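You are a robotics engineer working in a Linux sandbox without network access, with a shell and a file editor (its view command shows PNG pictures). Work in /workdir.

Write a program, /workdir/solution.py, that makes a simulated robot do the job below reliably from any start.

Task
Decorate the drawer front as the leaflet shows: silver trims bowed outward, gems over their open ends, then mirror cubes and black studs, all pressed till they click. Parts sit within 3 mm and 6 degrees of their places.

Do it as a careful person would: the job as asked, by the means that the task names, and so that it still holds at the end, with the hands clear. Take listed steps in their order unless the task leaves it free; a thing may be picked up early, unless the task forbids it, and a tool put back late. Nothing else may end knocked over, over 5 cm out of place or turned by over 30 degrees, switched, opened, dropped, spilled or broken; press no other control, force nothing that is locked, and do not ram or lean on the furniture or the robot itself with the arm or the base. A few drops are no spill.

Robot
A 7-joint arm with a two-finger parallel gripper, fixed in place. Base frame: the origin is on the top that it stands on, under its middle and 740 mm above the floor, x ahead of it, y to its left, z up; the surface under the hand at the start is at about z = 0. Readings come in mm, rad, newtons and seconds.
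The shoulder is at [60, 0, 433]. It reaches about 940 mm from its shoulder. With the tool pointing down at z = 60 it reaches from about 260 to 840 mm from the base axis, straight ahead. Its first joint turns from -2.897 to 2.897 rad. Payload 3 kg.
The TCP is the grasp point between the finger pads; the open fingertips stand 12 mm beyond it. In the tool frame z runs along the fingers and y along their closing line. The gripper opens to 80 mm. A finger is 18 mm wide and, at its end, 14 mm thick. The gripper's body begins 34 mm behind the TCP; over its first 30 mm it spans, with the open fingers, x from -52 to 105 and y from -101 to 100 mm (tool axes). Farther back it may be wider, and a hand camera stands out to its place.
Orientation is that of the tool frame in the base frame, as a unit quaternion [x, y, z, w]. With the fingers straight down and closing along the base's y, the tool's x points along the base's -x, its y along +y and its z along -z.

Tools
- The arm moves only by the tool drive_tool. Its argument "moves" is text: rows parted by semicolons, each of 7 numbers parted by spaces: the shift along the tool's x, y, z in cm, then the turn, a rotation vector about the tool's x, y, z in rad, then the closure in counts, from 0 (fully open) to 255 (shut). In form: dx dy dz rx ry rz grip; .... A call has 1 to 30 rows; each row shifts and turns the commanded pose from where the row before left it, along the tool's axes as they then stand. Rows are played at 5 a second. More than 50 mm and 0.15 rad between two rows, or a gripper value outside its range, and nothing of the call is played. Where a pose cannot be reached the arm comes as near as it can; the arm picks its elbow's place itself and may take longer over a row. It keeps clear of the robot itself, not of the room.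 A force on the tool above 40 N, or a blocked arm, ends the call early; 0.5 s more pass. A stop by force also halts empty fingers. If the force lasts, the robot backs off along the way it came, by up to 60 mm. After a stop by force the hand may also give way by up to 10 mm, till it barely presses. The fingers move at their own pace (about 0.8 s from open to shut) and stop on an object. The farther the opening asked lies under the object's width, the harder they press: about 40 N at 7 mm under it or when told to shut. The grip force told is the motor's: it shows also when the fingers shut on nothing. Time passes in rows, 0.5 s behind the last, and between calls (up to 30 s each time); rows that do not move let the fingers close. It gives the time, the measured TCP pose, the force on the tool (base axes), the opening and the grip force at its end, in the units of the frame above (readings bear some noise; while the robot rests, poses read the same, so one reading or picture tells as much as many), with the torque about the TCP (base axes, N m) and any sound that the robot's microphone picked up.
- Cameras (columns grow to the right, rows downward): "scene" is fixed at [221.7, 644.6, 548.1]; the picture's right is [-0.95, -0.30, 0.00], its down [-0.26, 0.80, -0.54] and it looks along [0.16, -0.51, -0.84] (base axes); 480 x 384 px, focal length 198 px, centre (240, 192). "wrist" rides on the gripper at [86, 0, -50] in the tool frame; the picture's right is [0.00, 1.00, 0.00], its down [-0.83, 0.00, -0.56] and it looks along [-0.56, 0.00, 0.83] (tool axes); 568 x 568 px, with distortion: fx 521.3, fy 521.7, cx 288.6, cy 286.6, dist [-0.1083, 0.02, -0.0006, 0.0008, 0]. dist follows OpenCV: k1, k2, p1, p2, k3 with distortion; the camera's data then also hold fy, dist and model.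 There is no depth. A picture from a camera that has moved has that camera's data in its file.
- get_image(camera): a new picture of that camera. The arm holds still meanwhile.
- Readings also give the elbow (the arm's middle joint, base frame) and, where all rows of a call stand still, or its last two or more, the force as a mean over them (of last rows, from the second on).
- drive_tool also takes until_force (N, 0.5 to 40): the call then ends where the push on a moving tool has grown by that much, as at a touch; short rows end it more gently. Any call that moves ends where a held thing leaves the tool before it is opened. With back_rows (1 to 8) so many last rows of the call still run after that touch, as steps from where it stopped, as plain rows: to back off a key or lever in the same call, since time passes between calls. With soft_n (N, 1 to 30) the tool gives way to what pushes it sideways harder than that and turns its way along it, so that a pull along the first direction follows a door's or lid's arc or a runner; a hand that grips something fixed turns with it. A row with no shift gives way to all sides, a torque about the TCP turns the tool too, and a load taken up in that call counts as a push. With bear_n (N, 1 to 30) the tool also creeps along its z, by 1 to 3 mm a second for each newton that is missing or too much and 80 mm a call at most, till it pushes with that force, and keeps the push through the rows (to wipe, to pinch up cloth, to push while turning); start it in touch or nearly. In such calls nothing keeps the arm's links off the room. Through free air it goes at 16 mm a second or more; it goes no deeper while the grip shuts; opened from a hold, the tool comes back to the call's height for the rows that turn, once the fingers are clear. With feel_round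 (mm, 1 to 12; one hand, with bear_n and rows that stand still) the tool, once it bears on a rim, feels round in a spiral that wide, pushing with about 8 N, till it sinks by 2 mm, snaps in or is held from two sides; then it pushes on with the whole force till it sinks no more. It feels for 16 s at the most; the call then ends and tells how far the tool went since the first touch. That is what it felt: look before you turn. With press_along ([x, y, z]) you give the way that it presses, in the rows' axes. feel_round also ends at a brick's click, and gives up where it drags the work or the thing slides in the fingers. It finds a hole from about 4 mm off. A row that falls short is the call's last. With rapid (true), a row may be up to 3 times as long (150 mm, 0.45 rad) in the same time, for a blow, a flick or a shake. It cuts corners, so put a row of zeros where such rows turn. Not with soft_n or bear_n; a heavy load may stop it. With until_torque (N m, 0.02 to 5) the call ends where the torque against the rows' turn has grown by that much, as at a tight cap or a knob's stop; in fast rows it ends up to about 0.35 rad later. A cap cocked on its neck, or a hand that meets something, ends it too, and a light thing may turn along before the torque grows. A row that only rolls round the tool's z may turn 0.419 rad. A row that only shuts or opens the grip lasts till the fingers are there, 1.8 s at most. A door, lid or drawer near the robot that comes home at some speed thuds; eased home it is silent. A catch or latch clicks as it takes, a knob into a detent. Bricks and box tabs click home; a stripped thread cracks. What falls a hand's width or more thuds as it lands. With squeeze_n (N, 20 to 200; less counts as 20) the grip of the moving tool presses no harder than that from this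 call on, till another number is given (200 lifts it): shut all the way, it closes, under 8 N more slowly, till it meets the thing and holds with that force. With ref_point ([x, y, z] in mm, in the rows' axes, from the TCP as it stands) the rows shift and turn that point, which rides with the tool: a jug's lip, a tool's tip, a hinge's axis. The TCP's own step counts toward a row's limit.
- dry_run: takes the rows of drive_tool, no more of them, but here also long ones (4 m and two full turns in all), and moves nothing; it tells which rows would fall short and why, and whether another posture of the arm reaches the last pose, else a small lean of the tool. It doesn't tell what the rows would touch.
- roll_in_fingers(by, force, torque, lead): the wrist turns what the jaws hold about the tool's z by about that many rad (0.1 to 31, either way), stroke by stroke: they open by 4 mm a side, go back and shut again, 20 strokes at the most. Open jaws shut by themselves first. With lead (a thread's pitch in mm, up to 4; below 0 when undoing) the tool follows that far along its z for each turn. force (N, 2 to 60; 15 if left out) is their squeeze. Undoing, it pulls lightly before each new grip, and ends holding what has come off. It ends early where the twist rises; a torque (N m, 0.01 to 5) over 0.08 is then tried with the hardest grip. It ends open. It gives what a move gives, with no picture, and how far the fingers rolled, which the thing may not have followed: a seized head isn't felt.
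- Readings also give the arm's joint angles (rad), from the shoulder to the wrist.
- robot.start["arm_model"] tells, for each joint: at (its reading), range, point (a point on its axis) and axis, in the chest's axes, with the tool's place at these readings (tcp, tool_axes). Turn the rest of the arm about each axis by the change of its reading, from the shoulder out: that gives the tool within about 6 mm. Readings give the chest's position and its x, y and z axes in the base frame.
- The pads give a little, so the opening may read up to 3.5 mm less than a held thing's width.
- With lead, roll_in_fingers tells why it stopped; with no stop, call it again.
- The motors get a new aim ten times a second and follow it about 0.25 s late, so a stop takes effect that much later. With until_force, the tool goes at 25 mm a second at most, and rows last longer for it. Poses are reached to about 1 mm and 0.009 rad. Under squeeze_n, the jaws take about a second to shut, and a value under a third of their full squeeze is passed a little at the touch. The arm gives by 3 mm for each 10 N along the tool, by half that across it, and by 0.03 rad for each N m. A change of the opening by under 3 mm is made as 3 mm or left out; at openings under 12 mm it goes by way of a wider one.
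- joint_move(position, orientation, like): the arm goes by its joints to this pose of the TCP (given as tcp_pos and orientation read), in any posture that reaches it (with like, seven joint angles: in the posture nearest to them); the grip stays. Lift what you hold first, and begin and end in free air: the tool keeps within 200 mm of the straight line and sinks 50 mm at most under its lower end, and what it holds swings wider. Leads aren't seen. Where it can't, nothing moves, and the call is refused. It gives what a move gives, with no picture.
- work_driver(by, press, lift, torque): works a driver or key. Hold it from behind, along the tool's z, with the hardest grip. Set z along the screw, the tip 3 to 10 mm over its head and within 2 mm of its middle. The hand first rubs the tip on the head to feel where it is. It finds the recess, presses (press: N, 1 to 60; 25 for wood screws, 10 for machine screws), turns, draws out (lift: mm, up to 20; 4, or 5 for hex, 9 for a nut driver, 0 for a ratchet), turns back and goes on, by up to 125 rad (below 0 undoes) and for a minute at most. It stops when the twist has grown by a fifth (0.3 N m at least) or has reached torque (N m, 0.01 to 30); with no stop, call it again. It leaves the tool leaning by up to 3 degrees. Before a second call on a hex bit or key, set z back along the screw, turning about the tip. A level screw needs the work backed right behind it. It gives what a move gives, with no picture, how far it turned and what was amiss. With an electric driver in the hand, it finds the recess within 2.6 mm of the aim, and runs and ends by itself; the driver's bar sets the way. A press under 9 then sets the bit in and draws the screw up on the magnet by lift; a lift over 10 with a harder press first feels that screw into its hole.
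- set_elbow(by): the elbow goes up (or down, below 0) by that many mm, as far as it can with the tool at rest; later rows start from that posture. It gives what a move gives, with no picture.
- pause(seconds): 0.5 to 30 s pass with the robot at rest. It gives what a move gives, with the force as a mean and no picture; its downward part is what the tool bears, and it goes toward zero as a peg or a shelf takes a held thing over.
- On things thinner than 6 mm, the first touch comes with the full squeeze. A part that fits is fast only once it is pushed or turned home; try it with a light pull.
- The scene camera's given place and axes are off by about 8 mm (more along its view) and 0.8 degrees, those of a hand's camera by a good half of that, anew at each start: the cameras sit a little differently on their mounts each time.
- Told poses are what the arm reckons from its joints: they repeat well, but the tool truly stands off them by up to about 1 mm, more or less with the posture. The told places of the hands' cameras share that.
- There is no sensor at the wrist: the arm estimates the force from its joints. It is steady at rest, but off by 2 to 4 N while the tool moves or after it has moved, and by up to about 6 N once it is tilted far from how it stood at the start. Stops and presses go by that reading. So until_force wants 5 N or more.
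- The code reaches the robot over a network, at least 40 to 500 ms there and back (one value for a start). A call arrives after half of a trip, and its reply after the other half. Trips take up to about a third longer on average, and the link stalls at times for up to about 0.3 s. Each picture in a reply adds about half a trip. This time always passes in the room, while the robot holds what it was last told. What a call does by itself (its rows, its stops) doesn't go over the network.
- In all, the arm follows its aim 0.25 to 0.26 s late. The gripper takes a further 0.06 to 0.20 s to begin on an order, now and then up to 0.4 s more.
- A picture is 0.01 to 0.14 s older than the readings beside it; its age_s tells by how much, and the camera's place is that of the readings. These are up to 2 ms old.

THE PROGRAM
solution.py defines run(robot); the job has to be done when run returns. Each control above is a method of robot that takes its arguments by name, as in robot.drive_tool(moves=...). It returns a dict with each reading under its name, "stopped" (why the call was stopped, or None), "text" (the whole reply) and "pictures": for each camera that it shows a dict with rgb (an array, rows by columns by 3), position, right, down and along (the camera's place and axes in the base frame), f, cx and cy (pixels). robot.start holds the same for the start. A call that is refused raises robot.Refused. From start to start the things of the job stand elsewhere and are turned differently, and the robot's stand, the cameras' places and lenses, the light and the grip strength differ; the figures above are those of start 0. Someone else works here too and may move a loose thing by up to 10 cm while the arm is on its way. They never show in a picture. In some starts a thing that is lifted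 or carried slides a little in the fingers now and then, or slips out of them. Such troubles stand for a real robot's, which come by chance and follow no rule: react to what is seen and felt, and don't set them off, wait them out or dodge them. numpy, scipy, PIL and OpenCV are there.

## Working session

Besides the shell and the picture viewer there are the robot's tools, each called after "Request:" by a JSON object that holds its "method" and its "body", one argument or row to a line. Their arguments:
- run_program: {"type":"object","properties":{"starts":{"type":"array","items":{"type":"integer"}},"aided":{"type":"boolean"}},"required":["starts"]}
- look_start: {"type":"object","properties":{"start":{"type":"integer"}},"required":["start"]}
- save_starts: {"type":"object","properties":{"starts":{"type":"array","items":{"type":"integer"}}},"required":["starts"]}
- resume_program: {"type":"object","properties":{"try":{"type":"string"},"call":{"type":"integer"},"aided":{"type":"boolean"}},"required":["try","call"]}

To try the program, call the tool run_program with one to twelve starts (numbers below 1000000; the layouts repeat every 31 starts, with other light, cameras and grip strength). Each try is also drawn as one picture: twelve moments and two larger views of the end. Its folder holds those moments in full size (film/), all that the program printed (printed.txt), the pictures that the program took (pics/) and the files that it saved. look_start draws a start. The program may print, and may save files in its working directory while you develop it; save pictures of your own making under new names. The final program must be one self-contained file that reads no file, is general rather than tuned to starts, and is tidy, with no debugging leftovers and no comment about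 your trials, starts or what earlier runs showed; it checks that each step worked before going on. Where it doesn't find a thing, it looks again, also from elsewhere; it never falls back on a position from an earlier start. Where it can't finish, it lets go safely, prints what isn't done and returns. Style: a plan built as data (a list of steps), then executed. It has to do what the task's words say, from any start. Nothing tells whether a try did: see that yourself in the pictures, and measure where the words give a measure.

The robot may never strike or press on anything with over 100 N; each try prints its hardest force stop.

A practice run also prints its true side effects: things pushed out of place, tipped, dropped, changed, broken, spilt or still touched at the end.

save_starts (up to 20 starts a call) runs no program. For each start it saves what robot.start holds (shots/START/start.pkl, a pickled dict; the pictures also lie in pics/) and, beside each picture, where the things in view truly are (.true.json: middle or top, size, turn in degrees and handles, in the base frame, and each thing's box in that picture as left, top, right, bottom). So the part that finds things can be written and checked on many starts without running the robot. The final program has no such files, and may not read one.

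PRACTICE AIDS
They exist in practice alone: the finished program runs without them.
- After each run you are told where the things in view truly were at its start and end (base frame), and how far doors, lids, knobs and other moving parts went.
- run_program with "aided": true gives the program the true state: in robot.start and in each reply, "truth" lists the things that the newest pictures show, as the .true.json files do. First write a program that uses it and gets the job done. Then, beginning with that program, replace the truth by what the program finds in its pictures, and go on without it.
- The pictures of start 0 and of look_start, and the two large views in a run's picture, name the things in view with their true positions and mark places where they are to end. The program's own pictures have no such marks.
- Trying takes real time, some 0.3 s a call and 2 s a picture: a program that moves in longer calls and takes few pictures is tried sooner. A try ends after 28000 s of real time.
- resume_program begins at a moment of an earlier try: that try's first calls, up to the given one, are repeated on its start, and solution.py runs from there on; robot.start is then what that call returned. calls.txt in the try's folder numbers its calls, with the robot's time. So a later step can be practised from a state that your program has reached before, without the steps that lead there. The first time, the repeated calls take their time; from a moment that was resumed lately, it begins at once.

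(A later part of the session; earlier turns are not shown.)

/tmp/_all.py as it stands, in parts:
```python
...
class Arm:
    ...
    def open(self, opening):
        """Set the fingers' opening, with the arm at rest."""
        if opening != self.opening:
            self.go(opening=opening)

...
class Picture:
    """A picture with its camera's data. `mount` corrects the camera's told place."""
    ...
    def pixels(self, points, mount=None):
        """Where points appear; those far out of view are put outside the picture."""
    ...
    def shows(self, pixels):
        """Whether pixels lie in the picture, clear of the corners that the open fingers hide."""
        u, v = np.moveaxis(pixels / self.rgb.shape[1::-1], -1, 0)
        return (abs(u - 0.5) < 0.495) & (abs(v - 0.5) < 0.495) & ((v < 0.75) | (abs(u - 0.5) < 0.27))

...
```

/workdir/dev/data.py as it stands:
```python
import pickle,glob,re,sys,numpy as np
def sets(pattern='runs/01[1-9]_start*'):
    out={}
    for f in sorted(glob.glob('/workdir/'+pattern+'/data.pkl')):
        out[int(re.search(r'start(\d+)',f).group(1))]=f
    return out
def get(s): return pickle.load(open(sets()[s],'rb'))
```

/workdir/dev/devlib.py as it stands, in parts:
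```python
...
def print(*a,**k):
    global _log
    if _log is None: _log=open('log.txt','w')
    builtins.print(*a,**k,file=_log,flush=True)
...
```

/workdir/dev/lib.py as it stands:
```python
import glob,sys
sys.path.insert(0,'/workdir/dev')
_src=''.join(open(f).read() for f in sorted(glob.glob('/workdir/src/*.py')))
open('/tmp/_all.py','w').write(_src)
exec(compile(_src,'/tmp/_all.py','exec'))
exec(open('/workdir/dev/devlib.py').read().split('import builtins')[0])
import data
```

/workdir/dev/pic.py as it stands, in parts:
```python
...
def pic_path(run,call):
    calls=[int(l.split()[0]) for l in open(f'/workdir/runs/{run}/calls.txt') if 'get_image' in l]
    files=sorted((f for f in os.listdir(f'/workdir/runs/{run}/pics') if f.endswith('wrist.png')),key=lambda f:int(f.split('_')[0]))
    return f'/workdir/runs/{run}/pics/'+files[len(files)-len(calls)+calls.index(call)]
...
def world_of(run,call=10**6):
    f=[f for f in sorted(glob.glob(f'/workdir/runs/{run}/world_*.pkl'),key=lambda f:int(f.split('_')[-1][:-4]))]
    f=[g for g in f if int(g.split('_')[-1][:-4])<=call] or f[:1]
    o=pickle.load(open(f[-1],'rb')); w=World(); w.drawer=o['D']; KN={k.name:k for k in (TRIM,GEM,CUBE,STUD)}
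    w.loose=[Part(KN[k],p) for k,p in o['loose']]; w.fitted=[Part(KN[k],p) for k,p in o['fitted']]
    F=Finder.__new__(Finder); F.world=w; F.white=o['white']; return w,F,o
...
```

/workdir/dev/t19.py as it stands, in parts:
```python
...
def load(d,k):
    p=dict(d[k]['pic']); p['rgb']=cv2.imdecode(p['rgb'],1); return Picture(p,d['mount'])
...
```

```bash
cd /workdir && cat src/70_job.py; cat dev/devlib.py; cat dev/sum.sh; ls runs | tail -3
```

```text
# ---------------------------------------------------------------- the job

@dataclass(frozen=True, eq=False)
class Step:
    name: str
    kind: Kind
    place: np.ndarray           # in the drawer's frame
    aside: tuple = (0, 0, 0)    # how far it keeps off its neighbours until it is just over its peg


def side_name(place):
    x, y = place[:2, 3]
    return " ".join(word for word, used in (("far", y > 0), ("near", y < 0), ("right", x > 0), ("left", x < 0)) if used)


PLAN = ([Step(f"the {side_name(place)} trim", TRIM, place) for place in TRIM_PLACES]
        + [Step(f"the {side_name(place)} gem", GEM, place, (0, 5 * np.sign(place[1, 3]), 0)) for place in GEM_PLACES]
        + [Step(f"the {side_name(place)} cube", CUBE, place, 2.5 * np.sign(place[:3, 3]) * (1, 1, 0))
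           for place in INNER_CUBE_PLACES + OUTER_CUBE_PLACES]
        + [Step(f"the {side_name(place)} stud", STUD, place) for place in STUD_PLACES])
SEARCH_AREA = (-600, 600, -360, 195)
ATTEMPTS, TAPS, PUSH = 16, 14, 32


class Job:
    def __init__(self, robot):
        self.world = World()
        self.arm = Arm(robot, self.world)
        self.mount, self.finder = np.eye(4), None
        self.held, self.grip, self.grip_picture = None, None, None
        self.upset = set()   # the kinds of which a part may have tumbled, or landed on the drawer

    # ---- looking

    def picture(self):
        return Picture(self.arm.call("get_image", camera="wrist")["pictures"]["wrist"], self.mount)

    def view(self, point, distance, **choices):
        """A picture of a point from that far, or None if the camera cannot get there."""
        self.arm.open(OPEN)
        return self.picture() if self.arm.aim_camera(point, distance, **choices) else None

    def find_drawer(self):
        """Find the drawer and correct the hand camera's place; gives the pictures taken from high up."""
        pictures = [Picture(data) for data in self.arm.reply["pictures"].values()]
        for bearing in (45, 0, 90, -45, 135, -90, None):
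            self.world.drawer = find_board(pictures)
            if self.world.drawer is not None:
                overview = [self.view(placed(self.world.drawer, (x, 40, 10)), 390) for x in (-360, -120, 120, 360)]
                overview = [picture for picture in overview if picture]
                pictures += overview
                self.world.drawer = find_board(overview or pictures)
                if self.world.drawer is not None and self.measure_drawer():
                    for picture in overview:
                        picture.mount = self.mount
                    return overview
                self.world.drawer = None
            if bearing is not None:
                picture = self.view(placed(pose(*SHOULDER[:2], 0, bearing), (400, 0, 0)), 520)
                pictures += [picture] if picture else []
        raise Trouble("the drawer front was not found")

    def measure_drawer(self):
        """Look at the pegs from several sides and fit the drawer and the camera to them."""
        pictures = []
        for x in (170, 0, -170):
            point = placed(self.world.drawer, (x, 0, 30))
            pictures.append(self.view(point, 210))
            turned = yaw_of(self.arm.pose) + 180 + np.arange(90, 271, 20)
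            pictures.append(self.view(point, 210, yaws=turned, leans=(5, 15, 25, 50)))
        pictures = [picture for picture in pictures if picture]
        fit = calibrate(pictures, self.world.drawer) if len(pictures) >= 4 else None
        if fit:
            self.world.drawer, self.mount = fit
            for picture in pictures:
                picture.mount = self.mount
            self.finder = Finder(self.world, pictures)
        note("calibrated", calibrate.info, self.world.drawer[:2, 3], yaw_of(self.world.drawer))
        return fit is not None

    def shows_whole(self, picture, part):
        points = np.vstack(part.solids())
        steep = picture.eye() - points.mean(0)
        return picture.shows(picture.pixels(points)).all() and steep[2] > 0.8 * np.linalg.norm(steep)

    def floor(self, part):
        return support(self.world.drawer, part.middle())

    def study(self, picture, box=SEARCH_AREA, floor=BOARD_TOP):
        """Bring the list of loose parts around the drawer up to date with a picture; gives its sightings in the box."""
        drawer = self.world.drawer
        xs, ys = np.arange(box[0], box[1] + 1, 5), np.arange(box[2], box[3] + 1, 5)
        rows, columns = np.nonzero(picture.from_above(shifted(drawer, 30 * UP), xs, ys)[1])
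        if not len(rows):
            return []
        box = (xs[columns.min()], xs[columns.max()] + 1, ys[rows.min()], ys[rows.max()] + 1)
        sightings = self.finder.sight(picture, box, BOARD_LOOKS, floor)
        loose = [part for part in self.world.loose if self.floor(part) == SEAT
                 or not (within(*local(drawer, part.middle())[:2], box, -6) and self.shows_whole(picture, part))]
        for part in (sighting.part() for sighting in distinct(sightings)):
            others = [other for other in loose if not overlap(part, other)]
            if len(others) == len(loose) or self.shows_whole(picture, part):
                loose = others + [part]
        self.world.loose = loose
        return sightings

    def missing(self):
        """The kinds of which fewer parts are known than the plan needs."""
        needed, known = ([thing.kind for thing in things] for things in (PLAN, self.world.loose + self.world.fitted))
        return {kind for kind in needed if known.count(kind) < needed.count(kind)}

    def search(self, around, pictures=(), distance=380):
        """Look over the table, outward from a point, until no part is missing."""
        xs, ys = np.arange(*SEARCH_AREA[:2], 5), np.arange(*SEARCH_AREA[2:], 5)
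        cells = grid_points(shifted(self.world.drawer, BOARD_TOP * UP), xs, ys)
        unseen = Relief([ROBOT_PLATE]).gap(cells, 25) > 0
        nearness = 1 / (1 + (np.linalg.norm(cells - around, axis=-1) / 200) ** 2)
        nearness[~within(xs, ys[:, None], BOARD, 80)] *= 0.3
        pictures = list(pictures)
        while pictures or (self.missing() and unseen.sum() > 20):
            if pictures:
                picture = pictures.pop()
            else:
                spot = (ndimage.gaussian_filter(unseen * nearness, 14) * unseen).argmax()
                point = cells.reshape(-1, 3)[spot]
                unseen &= np.linalg.norm(cells - point, axis=-1) > 60
                picture = self.view(point, distance)
            if picture:
                self.study(picture)
                self.search_drawer(picture)
                shown = picture.from_above(shifted(self.world.drawer, 30 * UP), xs, ys)[1]
                unseen &= ~ndimage.binary_erosion(shown, iterations=7, border_value=1)
        note("search", [(p.kind.name, local(self.world.drawer, p.pose[:3, 3]).round(), p.upright()) for p in self.world.loose])

    def search_drawer(self, picture):
        """Take a close look at the spots on the drawer that a picture shows to be most like a lost part."""
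        looks = [look for look in DRAWER_LOOKS if look.kind in self.missing() & self.upset]
        parts = [sighting.part() for sighting in distinct(self.finder.sight(picture, DRAWER, looks))]
        for part in [part for part in parts if not any(overlap(part, other) for other in self.world.loose)][:3]:
            if part.kind in self.missing():
                self.inspect(part)

    def inspect(self, part):
        """Look at a part from close above. Gives it with its exact pose, or None if it is not there."""
        for _ in range(2):
            middle = part.middle()
            picture = self.view(middle, 190)
            self.world.loose = [other for other in self.world.loose if other is not part]
            if picture is None:
                return None
            x, y, _ = local(self.world.drawer, middle)
            box = (x - 75, x + 75, y - 75, y + 75)
            sightings = (self.study(picture, box, self.floor(part))
                         + self.finder.sight(picture, box, [look for look in DRAWER_LOOKS if look.kind in self.upset]))
            near = {entry.look: entry for entry in reversed(sightings)
                    if entry.look.kind is part.kind and np.linalg.norm((entry.part().middle() - middle)[:2]) < 45}
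            near = [self.finder.sharpen(picture, entry) for entry in near.values()]
            note("inspect", part.kind.name, [((BOARD_LOOKS + DRAWER_LOOKS).index(e.look), round(float(e.score), 2)) for e in near])
            near = [entry for entry in near if entry.score > entry.look.least or not entry.look.on_drawer]
            if not near:
                return None
            part = max(near, key=lambda entry: entry.score).part()
            if any(overlap(part, other) and other.kind is not part.kind for other in self.world.loose):
                return None
            self.world.loose = [other for other in self.world.loose if not overlap(part, other)] + [part]
            if np.linalg.norm((part.middle() - middle)[:2]) < 20:
                break
        return part

    def find_socket(self, part):
        """Look for the socket of a cube or stud that seems upright, and correct its pose if it shows."""
        middle = part.middle()
        for turn, tilt in [(0, 180)] + [(turn, 90) for turn in part.kind.turns if part.kind is CUBE]:
            guess = Part(part.kind, part.pose @ pose(yaw=turn) @ lying(part.kind, tilt, 0))
            from_the_side = {"yaws": yaw_of(part.pose) + turn + np.arange(-40, 41, 20), "leans": (0, -10, 8)}
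            picture = self.view(middle, 190, **from_the_side) if tilt == 90 else self.picture()
            if picture and self.finder.shows_socket(picture, guess):
                part.pose = guess.pose
                return

    # ---- taking and setting down

    def pick(self, transfer):
        """Take a part and lift it."""
        arm, part, grasp = self.arm, transfer.part, transfer.grasp.hand
        note("pick", part.kind.name, "grasp", grasp[:3, 3], "yaw %.0f" % (yaw_of(grasp) + 180), "z", grasp[:3, 2], "open", transfer.grasp.opening)
        arm.open(transfer.grasp.opening)
        arm.travel(shifted(grasp, HOVER * UP), onward=grasp)
        if not (arm.go(shifted(grasp, 30 * UP), step=16) and arm.go(grasp, step=3, until_force=9)):
            self.world.failures.append(grasp)
            arm.go(shifted(arm.pose, HOVER * UP), step=16)
            raise Trouble(f"the fingers touched something on the way down to the {part.kind.name}")
        arm.settle()
        arm.open(SHUT)
        brief("shut", arm.reply)
        if abs(arm.width - transfer.grasp.width + 1) > 3.5:
            self.world.failures.append(grasp)
            arm.open(transfer.grasp.opening)
            arm.go(shifted(grasp, HOVER * UP), step=16)
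            raise Trouble(f"the fingers did not close on the {part.kind.name} as expected")
        self.held, self.grip = part, np.linalg.inv(arm.pose) @ part.pose
        self.grip[1, 3] = (np.linalg.inv(grasp) @ part.pose)[1, 3]   # the fingers have centred it
        self.world.loose.remove(part)
        arm.load, arm.load_width = placed(self.grip, np.vstack(part.kind.solids)), arm.width
        self.grip_picture = self.picture()
        out = way_out(np.vstack(part.solids()))
        if out.any():
            arm.go(shifted(grasp, 18 * UP + out), step=8)
        arm.go(shifted(grasp, HOVER * UP + out), step=16)

    def hand_for(self, target):
        """The hand's pose that puts the held part at the target."""
        return target @ np.linalg.inv(self.grip)

    def let_go(self, rise=HOVER):
        """Open the fingers a little and lift them off; gives the part as it was left."""
        arm, part = self.arm, Part(self.held.kind, self.arm.pose @ self.grip)
        self.held, arm.load = None, NO_LOAD
        arm.open(arm.load_width + 7.5)
        arm.go(shifted(arm.aim, rise * UP), step=12)
        return part

    def set_down(self, target):
        """Put the held part down on the board."""
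        arm, end = self.arm, self.hand_for(target)
        note("set down", target[:3, 3], end[:3, 3], end[:3, 2])
        arm.travel(shifted(end, HOVER * UP), onward=end)
        if arm.go(shifted(end, 22 * UP), step=14) and arm.go(shifted(end, 6 * UP), step=2, until_force=6):
            arm.go(shifted(end, -8 * UP), step=1, until_force=6)
        brief("touch %.1f" % (arm.pose[2, 3] - end[2, 3]), arm.reply)
        self.world.loose.append(self.let_go())

    def push(self, part, start, end):
        """Slide a part along the table with the shut fingers."""
        arm = self.arm
        note("push", part.kind.name, start[:3, 3], end[:3, 3])
        arm.open(SHUT)
        arm.travel(shifted(start, HOVER * UP), onward=start)
        if arm.go(shifted(start, 30 * UP), step=16) and arm.go(start, step=3, until_force=9):
            arm.go(end, step=3, until_force=12)
            part.pose = shifted(part.pose, 0.85 * (arm.pose - start)[:3, 3])
            arm.go(shifted(arm.pose, 0.1 * (start - end)[:3, 3]), step=3)
        arm.go(shifted(arm.aim, HOVER * UP), step=12)

    def free(self, part):
        """Make a part easier to take: stand it elsewhere, take a neighbour out of the way, or push it."""
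        transfer = plan_moving(self.world, part) or plan_turning(self.world, part)
        for other in [] if transfer else blockers(self.world, part):
            other = self.inspect(other) if plan_moving(self.world, other) else None
            transfer = other and plan_moving(self.world, other)
            if transfer:
                break
        if transfer:
            self.pick(transfer)
            self.set_down(transfer.target)
            return
        push = plan_push(self.world, part)
        if push is None:
            raise Trouble(f"the hand finds no way to take the {part.kind.name}")
        self.push(part, *push)

    # ---- fitting

    def press(self, most, free, lowest):
        """Push down in short steps, giving way sideways, till a click, that force or the lowest height."""
        arm, clicks = self.arm, self.arm.clicks
        for _ in range(20):
            push = arm.force - free
            if arm.clicks > clicks or push[2] > most - 2 or arm.pose[2, 3] < lowest:
                break
            move = (*np.clip(0.1 * push[:2], -0.8, 0.8), -np.clip((most - push[2]) / 5, 0.8, 2))
            arm.go(shifted(arm.aim, move), step=0.7, still=2)
            brief("  press %.1f" % (arm.pose[2, 3] - self.ref), arm.reply)
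        return arm.clicks > clicks

    def ease_off(self, free):
        """Take the push off without lifting."""
        arm = self.arm
        arm.go(shifted(arm.aim, max(0.0, arm.force[2] - free[2] - 3) / 3.6 * UP), step=3)
        brief("  eased %.1f" % (arm.pose[2, 3] - self.ref), arm.reply)

    def find_pegs(self, home, aside):
        """Tap around the place until the held part sinks over its pegs. Gives the force read in free air."""
        arm, rim, misses = self.arm, home[2, 3] + PEG_TOP - SEAT, []
        arm.go(shifted(home, 36 * UP + aside), step=9)
        if not arm.go(shifted(home, 15 * UP + aside), step=1.5, until_force=7):
            brief("early %.1f" % (arm.pose[2, 3] - self.ref), arm.reply)
            rim = arm.pose[2, 3]
            if rim > home[2, 3] + 21:
                raise Trouble("something is in the way")
            arm.go(shifted(arm.aim, 3 * UP), step=1.5)
        offset = np.zeros(3)
        for _ in range(TAPS):
            above = shifted(home, offset + (rim + 3 - home[2, 3]) * UP)
            arm.go(above, step=1, until_force=9)
            arm.settle()
            picture = self.picture()
            spy_grip(self)
            if has_slid(self.grip_picture, picture, self.held):
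                raise Trouble(f"the {self.held.kind.name} has slid in the fingers")
            free = arm.force
            arm.go(shifted(arm.aim, -18 * UP), step=0.8, until_force=6)
            brief("tap %s %s" % (offset, arm.pose[:3, 3] - home[:3, 3]), arm.reply)
            for most in (9, 18):
                if arm.pose[2, 3] > rim - 9 and (most == 9 or arm.pose[2, 3] < rim - 1.5):
                    self.press(most, free, rim - 9)
            if arm.pose[2, 3] < rim - 7:
                return free
            misses.append(arm.pose[:3, 3] - home[:3, 3])
            offset = next_tap(home @ self.grip, self.held.kind, misses)
            arm.go(shifted(arm.aim, (rim + 3 - arm.aim[2, 3]) * UP), step=2)
        raise Trouble("the pegs were not found")

    def insert(self, target, aside):
        """Lower the held part over its pegs, press it home and make sure that it sits."""
        arm, home, clicks = self.arm, self.hand_for(target), self.arm.clicks
        self.ref = home[2, 3]
        self.world.failures.append(home)   # until the hand has shown that it gets there
        arm.travel(shifted(home, 50 * UP + aside), onward=home)
        if not (arm.reaches(home) and arm.reaches(shifted(home, 25 * UP + aside))):
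            raise Trouble("the arm cannot get down to the place with this grasp")
        self.world.failures.pop()
        free = self.find_pegs(home, aside)
        if arm.clicks == clicks:
            self.press(PUSH, free, home[2, 3] - 6)
        self.ease_off(free)
        part = self.let_go()
        spy_placed(self, Part(part.kind, target))
        part.pose = target
        if arm.clicks == clicks:
            proud = self.press_on_top(part)
            if arm.clicks == clicks and not (part.kind is TRIM and abs(proud) < 2):
                self.world.loose.append(part)
                raise Trouble(f"the {part.kind.name} did not click home")
        self.world.fitted.append(part)
        note("RESULT", "clicked" if arm.clicks > clicks else "seated")

    def press_on_top(self, part):
        """Press a part that sits on its pegs with the shut fingertips. Gives how proud of its seat it stays."""
        arm = self.arm
        top = arm.aim.copy()
        top[:3, 3] = placed(part.pose, (0, 0, part.kind.height))
        top[2, 3] += top[2, 3] - placed(top, finger_points(SHUT))[:, 2].min()
        self.ref = top[2, 3]
        arm.open(SHUT)
        arm.go(shifted(top, 20 * UP), step=12)
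        free = arm.force
        arm.go(shifted(top, -4 * UP), step=1, until_force=6)
        brief("top %.1f" % (arm.pose[2, 3] - self.ref), arm.reply)
        self.press(PUSH + 2 if arm.pose[2, 3] < top[2, 3] + 8 else 12, free, top[2, 3] - 3)
        proud = arm.pose[2, 3] - top[2, 3]
        self.ease_off(free)
        arm.go(shifted(top, 45 * UP), step=12)
        return proud

    def choose(self, kind, place, aside):
        """The loose part of this kind that is best taken for this place."""
        for distance in (380, 300):
            if not any(part.kind is kind for part in self.world.loose):
                self.search(place[:3, 3], distance=distance)
        parts = sorted((part for part in self.world.loose if part.kind is kind), key=lambda part: apart(part.pose, place))
        if not parts:
            raise Trouble(f"no loose {kind.name} was found")
        in_the_way = [part for part in parts if self.floor(part) == SEAT]
        return next(itertools.chain(in_the_way, (part for part in parts if plan_fitting(self.world, part, place, aside)), parts))

    def attempt(self, step):
        """One go at a step: fit a part, or bring one to where it can be taken better. Whether it is done."""
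        place, aside = self.world.drawer @ step.place, self.world.drawer[:3, :3] @ step.aside
        known = self.choose(step.kind, place, aside)
        part = self.inspect(known)
        if part is None:
            self.search(known.middle())
            return False
        in_doubt = part.kind in self.upset & {CUBE, STUD} and part.upright()
        if in_doubt and (part.kind is STUD or self.floor(part) == BOARD_TOP):   # elsewhere the mirrors may show wood
            self.find_socket(part)
            in_doubt = False
        transfer = None if in_doubt else plan_fitting(self.world, part, place, aside)
        if transfer:
            self.pick(transfer)
            self.insert(transfer.target, aside)
            return True
        self.free(part)
        return False

    def recover(self):
        """Get the hand clear and empty again, and look for a part that has slipped out."""
        arm = self.arm
        if arm.pose[2, 3] < 80:
            arm.go(shifted(arm.pose, (105 - arm.pose[2, 3]) * UP), step=10)
        if len(arm.load):
            self.put_back()
        elif self.held:
            self.held = None
            self.search(arm.pose[:3, 3], distance=320)
            spy_all(self)

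    def put_back(self):
        """Put the held part on a free spot of the board, resting as it did before."""
        places = resting_places(self.world, Part(self.held.kind, self.arm.pose @ self.grip), [self.held.rest()])[:48]
        self.set_down(min(places, key=lambda entry: entry[0] + self.world.strain(self.hand_for(entry[1])))[1])

    def carry_out(self, step):
        for _ in range(ATTEMPTS):
            try:
                self.recover()
                if self.attempt(step):
                    return
            except Trouble as trouble:
                print(f"{step.name}: {trouble}")
                self.upset.add(step.kind)
                spy_dump(self)
        raise Trouble(f"{step.name} could not be fitted")

    def withdraw(self):
        """Set down what is still held and lift the open hand clear of the work."""
        arm = self.arm
        with contextlib.suppress(Trouble):
            if len(arm.load):
                self.recover()
        with contextlib.suppress(Trouble):
            if len(arm.load):
                arm.go(shifted(arm.aim, -arm.aim[2, 3] * UP), step=2, until_force=6)
                self.let_go()
        arm.go(shifted(arm.aim, max(0, 110 - arm.aim[2, 3]) * UP), step=12)
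        arm.open(OPEN)
        arm.back_out()


def run(robot):
    job, done = Job(robot), 0
    spy_on(job)
    try:
        job.search(np.zeros(3), job.find_drawer())
        spy_dump(job)
        for step in PLAN:
            note("STEP", step.name, job.arm.reply["t"])
            job.carry_out(step)
            done += 1
        print("All parts are fitted.")
    except Trouble as trouble:
        print(f"Stopped: {trouble}. Not done: {', '.join(step.name for step in PLAN[done:])}.")
    job.withdraw()
    spy_end(job)

import pickle, time
np.set_printoptions(precision=2,suppress=True,linewidth=170)
KINDS={'bowed trim':TRIM,'gem plug':GEM,'mirror cube':CUBE,'black gem stud':STUD}
def truth_drawer(tr):
    for t in tr:
        if t['name']=='drawer front': return pose(*t['centre'][:2],0,t['yaw'])
def truth_part(t):
    k=KINDS[t['name']]; off={TRIM:(7.6,0),GEM:(0,2.9)}.get(k,(0,0))
    return Part(k,pose(*t['centre'][:2],t['foot_top_z'][0],t['yaw'])@pose(*off))
def merge_truth(known,tr):
    for t in tr:
        if t['name'] in KINDS and not any(u['name']==t['name'] and np.hypot(*(np.array(u['centre'])-t['centre'])[:2])<8 for u in known): known.append(t)
def brief(tag,r):
    extra=[l for l in r['text'].split('\n') if not l.split(':')[0] in ('t','tcp_pos','orientation','ft_force','torque','grip_width','grasp_force','joint angles','elbow','chest position','chest axes',"joints allow a turn about the tool's z of",'truth')]
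    print(tag,"#%d"%SPY.get("n",0),"t",r["t"],r['tcp_pos'],'F',r['ft_force'],'T',r['torque'],'w',r['grip_width'],r["grasp_force"],[e[:16] for e in extra if not e.startswith("mean") and not e.startswith("stops so")])
import builtins
_log=None
def print(*a,**k):
    global _log
    if _log is None: _log=open('log.txt','w')
    builtins.print(*a,**k,file=_log,flush=True)
note=print
SPY={'things':[]}
def spy_on(job):
    arm=job.arm; call=arm.call; SPY['n']=0; SPY['things']=list(arm.reply.get('truth') or [])
    SPY['aided']='truth' in arm.reply
    def spy(c,**a):
        w=arm.width; q=arm.joints
        SPY['n']+=1
        try: r=call(c,**a)
        except Trouble:
            print('DROP call',SPY['n'],c,arm.reply['t'],arm.reply['tcp_pos'],arm.width); raise
        except Exception:
            SPY['n']-=1; raise
        if c=='joint_move': print('JM',SPY['n'],r['t'],q.tolist(),np.round(a['like'],3).tolist(),arm.joints.tolist())
        for l in r['text'].splitlines():
            if l.startswith('heard') and 'snap' not in l: print('SOUND call',SPY['n'],c,l)
        if r.get('stopped') and 'as much as was asked' not in r['stopped']: print('STOP call',SPY['n'],c,r['stopped'])
        if job.held is not None and abs(arm.width-w)>0.6 and arm.opening==SHUT: print('WIDTH call',SPY['n'],c,w,'->',arm.width,arm.reply['tcp_pos'])
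        for t in r.get('truth') or []:
            if t['name'] in ('leaflet','drawer front','green project board'):
                old=SPY.get(t['name'])
                if old is None or np.abs(np.array(old['centre'])-t['centre']).max()>1.5 or abs(old['yaw']-t['yaw'])>1.5:
                    if old: print('MOVED call',SPY['n'],c,t['name'],old['centre'],old['yaw'],'->',t['centre'],t['yaw'])
                    SPY[t['name']]=t
        if r.get('truth'): SPY['now']=r['truth']
        return r
    arm.call=spy
def spy_cmp(part):
    c=[t for t in SPY.get('now',[]) if KINDS.get(t['name']) is part.kind]
    if not c: return 'unseen'
    t=min(c,key=lambda t:np.linalg.norm(np.array(t['centre'])-part.middle()))
    q=truth_part(t); per={TRIM:360,GEM:120,CUBE:90,STUD:1e-6}[part.kind]
    return 'd',q.pose[:3,3]-part.pose[:3,3],'dyaw %.1f'%((t['yaw']-yaw_of(part.pose)+per/2)%per-per/2),'tilt',t['tilt']
def spy_grip(job):
    if SPY['aided']: print('GRIP call',SPY['n'],*spy_cmp(Part(job.held.kind,job.arm.pose@job.grip)))
def spy_dump(job):
    w=job.world
    pickle.dump(dict(D=w.drawer,mount=job.mount,white=job.finder.white,q=job.arm.joints,loose=[(p.kind.name,p.pose) for p in w.loose],fitted=[(p.kind.name,p.pose) for p in w.fitted],truth=SPY.get('now')),open('world_%03d.pkl'%SPY['n'],'wb'))
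def spy_placed(job,part):
    return
    job.picture(); print('PLACED call',SPY['n'],*spy_cmp(part))
def spy_all(job):
    print('ALL',[(KINDS[t['name']].name,local(job.world.drawer,t['centre']).round().tolist(),t['tilt']) for t in SPY.get('now',[]) if t['name'] in KINDS and not any(np.linalg.norm((p.middle()-t['centre'])[:2])<10 for p in job.world.fitted)])
def spy_end(job):
    print('END',job.arm.reply['t'],'calls',SPY['n'],'fitted',len(job.world.fitted))
    if not SPY['aided'] or job.world.drawer is None: return
    known=[]; Dt=None
    for x in (-140,140):
        try: job.view(placed(job.world.drawer,(x,10,30)),330)
        except Trouble: pass
        merge_truth(known,SPY['now']); Dt=truth_drawer(SPY['now']) if truth_drawer(SPY['now']) is not None else Dt
    if abs((yaw_of(Dt)-yaw_of(job.world.drawer)+180)%360-180)>90: Dt=Dt@pose(yaw=180)
    out=[]
    for st in PLAN:
        pl=Dt@st.place; c=[t for t in known if KINDS[t['name']] is st.kind]
        if not c: out.append('?'); continue
        t=min(c,key=lambda t:apart(truth_part(t).pose,pl)); q=truth_part(t); per={TRIM:360,GEM:120,CUBE:90,STUD:1e-6}[st.kind]
        out.append((apart(q.pose,pl),abs((t['yaw']-yaw_of(pl)+per/2)%per-per/2),abs(t['foot_top_z'][0]-26),t['tilt']))
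    a=np.array([o for o in out if o!='?'])
    print('CHECK',len(a),'worst off %.1f yaw %.0f z %.0f tilt %.0f'%tuple(a.max(0)),'yaws',''.join('%d'%min(9,round(v)) for v in a[:,1]))
#!/bin/bash
for d in "$@"; do echo "== $d"; grep -E "^(the |Stopped|All|DROP|STOP|SOUND|MOVED|REFUSED|END|CHECK)" $d/log.txt | sed -E 's/^REFUSED.*/REFUSED/; s/\(the readings.*//' | cut -c1-${W:-120} | uniq -c | sed -E 's/^ *1 //; s/^ *//'; grep -v "^$" $d/printed.txt | tail -3 | cut -c1-200; done
034_start24
034_start25
034_start27
```

```bash
cd /workdir && ls runs/034_start25 | head; ls runs/034_start25/film; W=150 dev/sum.sh runs/034_start25 | head -20; grep -n -B8 -A6 DROP runs/034_start25/log.txt | cut -c1-220 | head -40; cat dev/pic.py; cat dev/layouts.py | head -40
```

```text
calls.txt
film
film.png
log.txt
pics
printed.txt
solution.py
world_020.pkl
world_1072.pkl
world_1453.pkl
00_0s.png
01_95s.png
02_251s.png
03_501s.png
04_868s.png
05_1202s.png
06_1833s.png
07_2508s.png
08_3089s.png
09_3611s.png
10_4443s.png
11_5112s.png
== runs/034_start25
DROP call 187 drive_tool 335.9 [283.6, -87.1, 97.2] 7.5
the near left gem: the part slipped out of the fingers
2 the near left gem: no loose gem was found
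Stopped: the near left gem could not be fitted. Not done: the near left gem, the right cube, the left cube, the far cube, the near cube, the right stu
END 5106.9 calls 1976 fitted 5
CHECK 12 worst off 452.0 yaw 3 z 16 tilt 0 yaws 120000233300
118-JM 175 315.8 [0.592, 0.412, 0.086, 2.14, 0.087, 0.915, -1.698] [0.785, 0.273, -0.282, 2.231, 0.184, 1.024, -1.492] [0.745, 0.271, -0.243, 2.231, 0.176, 1.023, -1.485]
119-JM 176 317.7 [0.745, 0.271, -0.243, 2.231, 0.176, 1.023, -1.485] [0.603, 0.148, -0.27, 2.332, 0.168, 1.078, -1.205] [0.59, 0.147, -0.255, 2.334, 0.168, 1.075, -1.204]
120-JM 177 319.3 [0.59, 0.147, -0.255, 2.334, 0.168, 1.075, -1.204] [0.233, 0.069, -0.262, 2.498, 0.045, 1.08, -0.582] [0.239, 0.072, -0.269, 2.498, 0.051, 1.079, -0.583]
121-JM 178 321.1 [0.239, 0.072, -0.269, 2.498, 0.051, 1.079, -0.583] [-0.443, 0.303, 0.061, 2.668, -0.05, 0.765, 0.017] [-0.422, 0.302, 0.045, 2.669, -0.04, 0.764, 0.01]
122-inspect gem [(4, 0.35), (5, 0.41), (6, 0.47), (1, 0.81)]
123-pick gem grasp [283.55 -86.46  35.5 ] yaw 4 z [-0.17 -0.01 -0.98] open 56
124-JM 181 328.3 [-0.421, 0.304, 0.044, 2.669, -0.042, 0.764, 0.009] [0.052, 0.349, -0.11, 2.954, 0.84, 0.022, -0.965] [0.026, 0.346, -0.094, 2.96, 0.805, 0.012, -0.942]
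125-shut #185 t 334.2 [283.2, -86.6, 34.7] F [-0.5, -0.2, 0.5] T [-0.12, -0.31, -0.03] w 38.5 44.0 []
126:DROP call 187 drive_tool 335.9 [283.6, -87.1, 97.2] 7.5
127-the near left gem: the part slipped out of the fingers
128-JM 189 339.5 [0.019, 0.347, -0.091, 2.958, 0.805, 0.012, -0.944] [-0.094, -0.025, -0.049, 2.638, -0.09, 1.119, -0.079] [-0.047, -0.028, -0.099, 2.641, -0.089, 1.117, -0.082]
129-JM 191 345.9 [-0.047, -0.028, -0.099, 2.641, -0.089, 1.117, -0.082] [0.689, 0.081, -0.157, 2.534, -0.716, 0.898, -0.654] [0.599, 0.084, -0.066, 2.529, -0.719, 0.906, -0.654]
130-JM 193 350.6 [0.599, 0.084, -0.066, 2.529, -0.719, 0.906, -0.654] [0.721, 0.379, -0.167, 2.434, -0.029, 0.921, -0.127] [0.684, 0.379, -0.134, 2.431, -0.044, 0.927, -0.117]
131-inspect gem [(13, 0.36), (14, 0.33), (15, 0.32)]
132-JM 195 353.2 [0.684, 0.379, -0.134, 2.431, -0.044, 0.927, -0.117] [0.633, 0.299, -0.08, 2.576, -0.078, 0.856, -0.079] [0.625, 0.298, -0.073, 2.576, -0.082, 0.859, -0.08]
import os,cv2,numpy as np
def pic_path(run,call):
    calls=[int(l.split()[0]) for l in open(f'/workdir/runs/{run}/calls.txt') if 'get_image' in l]
    files=sorted((f for f in os.listdir(f'/workdir/runs/{run}/pics') if f.endswith('wrist.png')),key=lambda f:int(f.split('_')[0]))
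    return f'/workdir/runs/{run}/pics/'+files[len(files)-len(calls)+calls.index(call)]
import json,pickle,glob
def world_of(run,call=10**6):
    f=[f for f in sorted(glob.glob(f'/workdir/runs/{run}/world_*.pkl'),key=lambda f:int(f.split('_')[-1][:-4]))]
    f=[g for g in f if int(g.split('_')[-1][:-4])<=call] or f[:1]
    o=pickle.load(open(f[-1],'rb')); w=World(); w.drawer=o['D']; KN={k.name:k for k in (TRIM,GEM,CUBE,STUD)}
    w.loose=[Part(KN[k],p) for k,p in o['loose']]; w.fitted=[Part(KN[k],p) for k,p in o['fitted']]
    F=Finder.__new__(Finder); F.world=w; F.white=o['white']; return w,F,o
def picture_of(path,mount):
    d=json.load(open(path[:-3]+'json')); d['rgb']=cv2.imread(path)[...,::-1]; return Picture(d,mount)
import json
def layout(s):
    if s in data.sets():
        known=data.get(s)['known']; D=None
    else: known=[]
    D=None
    for f in sorted(glob.glob(f'/workdir/shots/{s}/pics/*.true.json')):
        tr=json.load(open(f))['things']; merge_truth(known,tr)
        if truth_drawer(tr) is not None: D=truth_drawer(tr)
        for t in tr:
            if D is None and t['name']=='green project board': D=pose(*t['centre'][:2],0,t['yaw'])@pose(0,-45)
    w=World(); w.drawer=D
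    for t in known:
        if t['name'] not in KINDS: continue
        if t['tilt']<3: w.loose.append(truth_part(t))
        else:
            L=BOARD_LOOKS[4 if t['tilt']>78 else 5]
            w.loose.append(Part(GEM,pose(*t['centre'][:2],0,t['yaw']-80)@L.rest))
    return w
```

View /workdir/runs/034_start25/film.png

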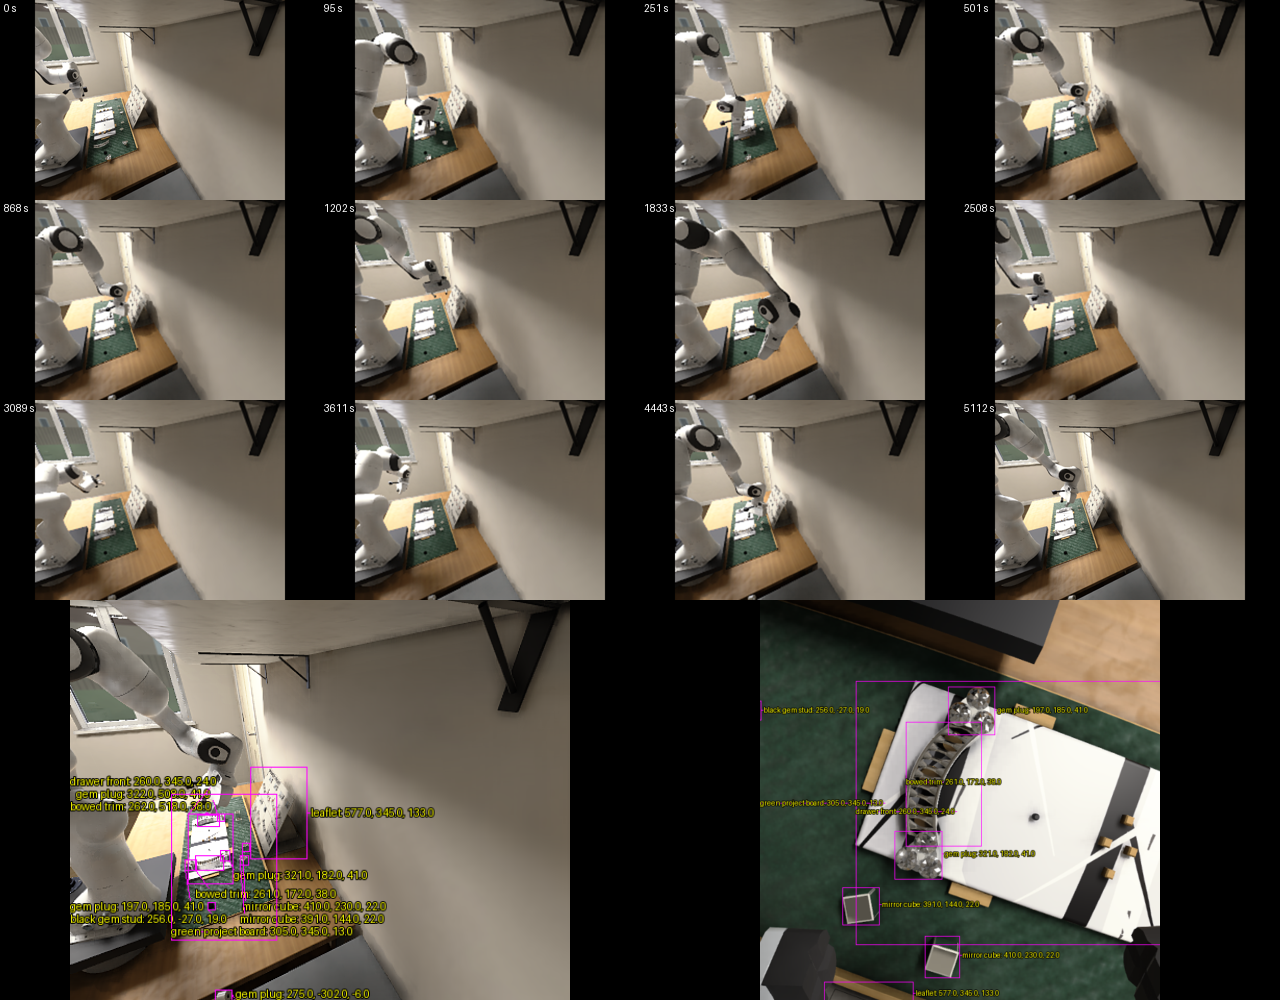

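```bash
cd /workdir && cat > /tmp/v1.py <<'E'
exec(open('/workdir/dev/lib.py').read()); exec(open('/workdir/dev/pic.py').read())
import glob
run='034_start25'
w,F,o=world_of(run)
best=[]
for f in sorted(glob.glob(f'/workdir/runs/{run}/pics/*wrist.json'))[:400]:
    d=json.load(open(f)); d['rgb']=np.zeros((568,568,3)); p=Picture(d,o['mount'])
    px=p.pixels(np.array([275,-302,-6.]))
    if p.shows(px): best.append((np.linalg.norm(px-284),f,px))
best.sort(key=lambda e:e[0])
print(len(best),best[:4])
ims=[cv2.imread(b[1][:-4]+'png') for b in best[:2]]
sc=cv2.imread(sorted(glob.glob(f'/workdir/runs/{run}/pics/*scene.png'))[0]) if glob.glob(f'/workdir/runs/{run}/pics/*scene.png') else cv2.imread('/workdir/shots/25/pics/000_scene.png')
ims.append(cv2.resize(sc,None,fx=568/384,fy=568/384))
cv2.imwrite('/tmp/v1.png',np.hstack(ims))
E
python3 /tmp/v1.py; python3 - <<'E'
import json,glob
for s in (25,27,0,13):
    seen={}
    for f in glob.glob(f'/workdir/shots/{s}/pics/*.true.json'):
        for t in json.load(open(f))['things']:
            if t['name'] not in ('bowed trim','gem plug','mirror cube','black gem stud'): seen[t['name']]=(t.get('centre'),t.get('size'),t.get('yaw'))
    print(s,seen)
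E
```

```text
17 [(np.float64(96.99569547450048), '/workdir/runs/034_start25/pics/1533_wrist.json', array([188.62, 301.64])), (np.float64(99.75226630291621), '/workdir/runs/034_start25/pics/1136_wrist.json', array([260.23, 380.88])), (np.float64(101.09776915637927), '/workdir/runs/034_start25/pics/1293_wrist.json', array([259.03, 381.97])), (np.float64(102.75270216465108), '/workdir/runs/034_start25/pics/1910_wrist.json', array([260.1 , 383.93]))]
25 {'drawer front': ([260.0, 345.0, 24.0], [450.0, 161.0, 28.0], -90.0), 'green project board': ([305.0, 345.0, 13.0], [870.0, 330.0, 26.0], -90.0)}
27 {'leaflet': ([577.0, 295.0, 133.0], [420.0, 193.0, 265.0], -90.0), 'green project board': ([305.0, 295.0, 13.0], [870.0, 330.0, 26.0], -90.0), 'drawer front': ([260.0, 295.0, 24.0], [450.0, 161.0, 28.0], -90.0)}
0 {'drawer front': ([260.0, 245.0, 24.0], [450.0, 161.0, 28.0], -90.0), 'green project board': ([305.0, 245.0, 13.0], [870.0, 330.0, 26.0], -90.0)}
13 {'leaflet': ([577.0, 345.0, 133.0], [420.0, 193.0, 265.0], -90.0), 'green project board': ([305.0, 345.0, 13.0], [870.0, 330.0, 26.0], -90.0), 'drawer front': ([260.0, 345.0, 24.0], [450.0, 161.0, 28.0], -90.0)}
```

View /tmp/v1.png

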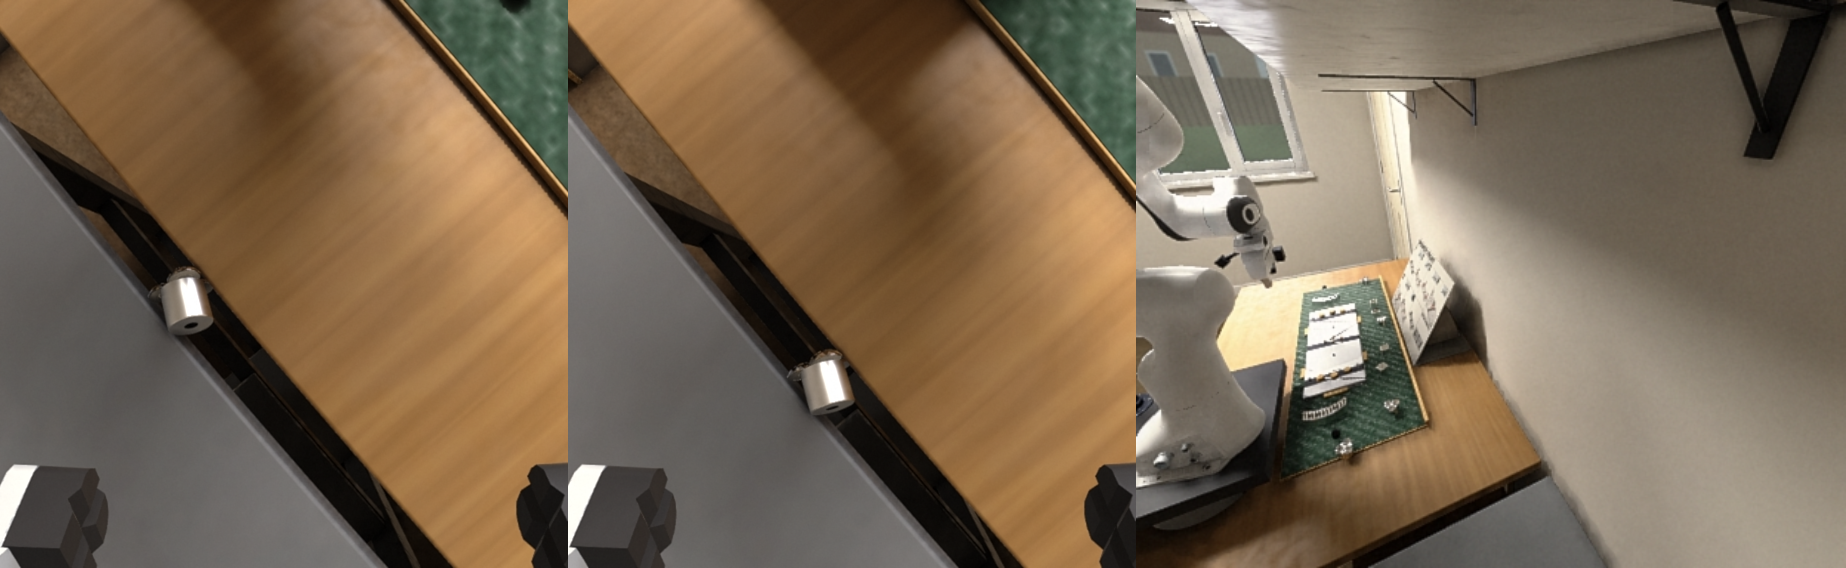

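```bash
cd /workdir && W=150 dev/sum.sh runs/034_start27 | head -20; grep -v "^JM" runs/034_start27/log.txt | grep -n -A30 "DROP" | cut -c1-200 | head -60; ls runs/034_start27/*.pkl
```

```text
== runs/034_start27
the far right gem: the fingers did not close on the gem as expected
4 REFUSED
the near right gem: the gem has slid in the fingers
18 REFUSED
2 the near left gem: the hand finds no way to take the gem
the near left gem: the fingers did not close on the gem as expected
13 the near left gem: the hand finds no way to take the gem
Stopped: the near left gem could not be fitted. Not done: the near left gem, the right cube, the left cube, the far cube, the near cube, the right stu
END 558.2 calls 290 fitted 5
MOVED call 292 joint_move drawer front [260.0, 295.0, 24.0] -90.0 -> [261.0, 298.0, 24.0] -90.0
MOVED call 292 joint_move green project board [305.0, 295.0, 13.0] -90.0 -> [306.0, 298.0, 13.0] -90.0
CHECK 12 worst off 308.0 yaw 44 z 16 tilt 0 yaws 100000999900
runs/034_start27/world_020.pkl
runs/034_start27/world_117.pkl
runs/034_start27/world_166.pkl
runs/034_start27/world_248.pkl
runs/034_start27/world_250.pkl
runs/034_start27/world_260.pkl
runs/034_start27/world_264.pkl
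runs/034_start27/world_266.pkl
runs/034_start27/world_268.pkl
runs/034_start27/world_270.pkl
runs/034_start27/world_272.pkl
runs/034_start27/world_274.pkl
runs/034_start27/world_276.pkl
runs/034_start27/world_278.pkl
runs/034_start27/world_280.pkl
runs/034_start27/world_282.pkl
runs/034_start27/world_284.pkl
runs/034_start27/world_286.pkl
runs/034_start27/world_288.pkl
```

```bash
cd /workdir && grep -v "^JM" runs/034_start27/log.txt | cut -c1-210 | grep -v "^  press\|^  eased\|^REFUSED" | sed -n '1,200p' | grep -A60 "STEP the far right gem" | head -90
```

```text
STEP the far right gem 195.3
inspect gem [(4, 0.34), (5, 0.39), (6, 0.47), (1, 0.81)]
pick gem grasp [ 419.65 -106.76   35.5 ] yaw 37 z [-0.14 -0.1  -0.98] open 56
shut #115 t 221.7 [419.3, -106.9, 35.1] F [-0.2, 2.0, 0.9] T [-0.2, -0.12, -0.09] w 0.0 31.7 []
the far right gem: the fingers did not close on the gem as expected
inspect gem []
search [('gem', array([444.,  45.,  13.]), np.False_), ('cube', array([189., 150.,  10.]), np.True_), ('cube', array([ 88., 156.,  10.]), np.True_), ('cube', array([-80., 150.,  10.]), np.True_), ('gem', array(
inspect gem [(4, 0.39), (5, 0.45), (6, 0.47), (1, 0.8)]
pick gem grasp [444.75 -10.32  39.5 ] yaw 18 z [ 0.  0. -1.] open 56
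shut #129 t 250.8 [444.9, -10.1, 39.5] F [-1.0, 1.1, -0.1] T [-0.18, -0.14, -0.25] w 38.5 41.4 []
GRIP call 136 d [0.71 0.23 0.4 ] dyaw 0.7 tilt 0
slide gem 0.61 3.02
tap [0. 0. 0.] [-0.24  0.46  1.  ] #137 t 265.9 [329.8, 132.5, 56.5] F [-0.9, 0.2, -0.1] T [-0.12, -0.22, -0.19] w 38.5 41.4 ['stopped in row 2']
RESULT clicked
STEP the near right gem 274.1
inspect gem [(4, 0.36), (5, 0.41), (6, 0.43), (1, 0.8)]
pick gem grasp [380.63 639.82  35.5 ] yaw 232 z [-0.11 -0.14 -0.98] open 56
shut #151 t 297.1 [380.0, 639.9, 34.9] F [-0.9, 0.2, -0.3] T [-0.3, -0.04, -0.12] w 38.5 40.6 []
WIDTH call 156 joint_move 38.5 -> 37.7 [391.3, 235.3, 132.3]
GRIP call 166 d [ 0.49 -1.41  0.5 ] dyaw 15.3 tilt 0
slide gem 0.07 0.40
the near right gem: the gem has slid in the fingers
set down [379.55 264.85  10.  ] [374.03 265.65  34.9 ] [ 0.17 -0.03 -0.98]
touch -0.1 #172 t 340.1 [374.2, 265.4, 34.8] F [0.7, 0.8, -0.1] T [-0.23, 0.09, 0.04] w 37.2 35.4 ['stopped in row 9']
inspect gem [(4, 0.37), (5, 0.4), (6, 0.44), (1, 0.83)]
pick gem grasp [382.85 260.69  35.5 ] yaw 130 z [-0.11  0.13 -0.98] open 56
shut #182 t 363.9 [382.6, 260.7, 35.4] F [-1.2, -0.8, 0.8] T [-0.14, -0.22, -0.1] w 38.5 40.4 []
GRIP call 195 d [-0.21 -0.01 -0.4 ] dyaw 0.0 tilt 1
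slide gem 0.42 2.42
tap [0. 0. 0.] [ 0.45 -0.62 11.4 ] #196 t 387.2 [201.3, 131.5, 62.8] F [0.7, -0.1, 1.1] T [-0.14, -0.07, -0.21] w 38.5 40.8 ['stopped in row 8']
GRIP call 203 d [-0.91  0.09 -0.  ] dyaw 0.0 tilt 1
slide gem 0.41 2.59
tap [-0.5   0.87 -0.  ] [-0.05  1.38 11.6 ] #204 t 397.9 [200.8, 133.5, 63.0] F [0.6, -0.1, 1.0] T [-0.12, 0.08, -0.07] w 38.5 41.4 ['stopped in row 7']
GRIP call 209 d [-0.31  0.29 -0.  ] dyaw 0.0 tilt 1
slide gem 0.41 2.26
tap [-1.12 -0.07 -0.  ] [-1.95  0.18 11.5 ] #210 t 406.0 [198.9, 132.3, 62.9] F [1.2, -1.3, -0.7] T [0.06, 0.1, -0.11] w 38.5 41.2 ['stopped in row 8']
GRIP call 215 d [-0.71 -0.11  0.1 ] dyaw 0.0 tilt 1
slide gem 0.38 2.43
tap [1.3  0.75 0.  ] [1.25 0.88 1.  ] #216 t 417.4 [202.1, 133.0, 52.4] F [2.0, 1.1, 1.7] T [-0.26, 0.08, -0.15] w 38.5 40.8 ['stopped in row 2']
RESULT clicked
STEP the far left gem 424.9
inspect gem [(4, 0.33), (5, 0.34), (6, 0.46), (1, 0.76)]
pick gem grasp [373.34 709.4   35.5 ] yaw 10 z [ 0.17  0.03 -0.98] open 56
shut #230 t 445.8 [373.2, 709.7, 35.4] F [1.6, 2.4, -0.7] T [-0.4, 0.02, -0.12] w 38.5 40.7 []
GRIP call 238 d [ 0.52  0.19 -0.21] dyaw -0.1 tilt 1
slide gem 0.69 3.42
tap [0. 0. 0.] [0.71 0.47 1.1 ] #239 t 462.9 [330.5, 458.2, 52.5] F [0.8, -0.5, 0.9] T [-0.16, 0.03, -0.11] w 38.5 41.0 ['stopped in row 2']
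RESULT clicked
STEP the near left gem 470.6
inspect gem [(5, 0.48), (4, 0.6)]
the near left gem: the hand finds no way to take the gem
inspect gem [(5, 0.5), (4, 0.62)]
the near left gem: the hand finds no way to take the gem
inspect gem [(5, 0.49), (4, 0.61)]
pick gem grasp [ 282.99 -172.55   17.89] yaw 47 z [-0.34 -0.37 -0.87] open 48
shut #258 t 504.2 [281.2, -175.1, 19.2] F [-2.0, -7.7, 7.6] T [-0.1, 0.03, -0.32] w 0.0 30.6 []
the near left gem: the fingers did not close on the gem as expected
inspect gem [(5, 0.48), (4, 0.65)]
the near left gem: the hand finds no way to take the gem
inspect gem [(5, 0.5), (4, 0.65)]
the near left gem: the hand finds no way to take the gem
```

```bash
cd /workdir && cat > /tmp/v1.py <<'E'
exec(open('/workdir/dev/lib.py').read()); exec(open('/workdir/dev/pic.py').read())
run='034_start27'
calls=[int(l.split()[0]) for l in open(f'/workdir/runs/{run}/calls.txt') if 'get_image' in l]
print(calls)
sel=[c for c in calls if c<=250][-2:]+[calls[-4]]
ims=[cv2.imread(pic_path(run,c)) for c in sel]
ims.append(cv2.resize(cv2.imread('/workdir/shots/27/pics/000_scene.png'),None,fx=568/384,fy=568/384))
cv2.imwrite('/tmp/v1.png',np.hstack(ims)[:,:2200])
E
python3 /tmp/v1.py
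```

```text
[2, 4, 6, 8, 10, 12, 14, 16, 18, 20, 22, 28, 37, 60, 67, 76, 114, 124, 126, 128, 134, 142, 151, 158, 174, 185, 191, 205, 213, 219, 225, 234, 241, 250, 260, 262, 264, 276, 278, 280, 282, 284, 286, 288, 290, 292, 294, 296, 298, 300, 306, 308]
```

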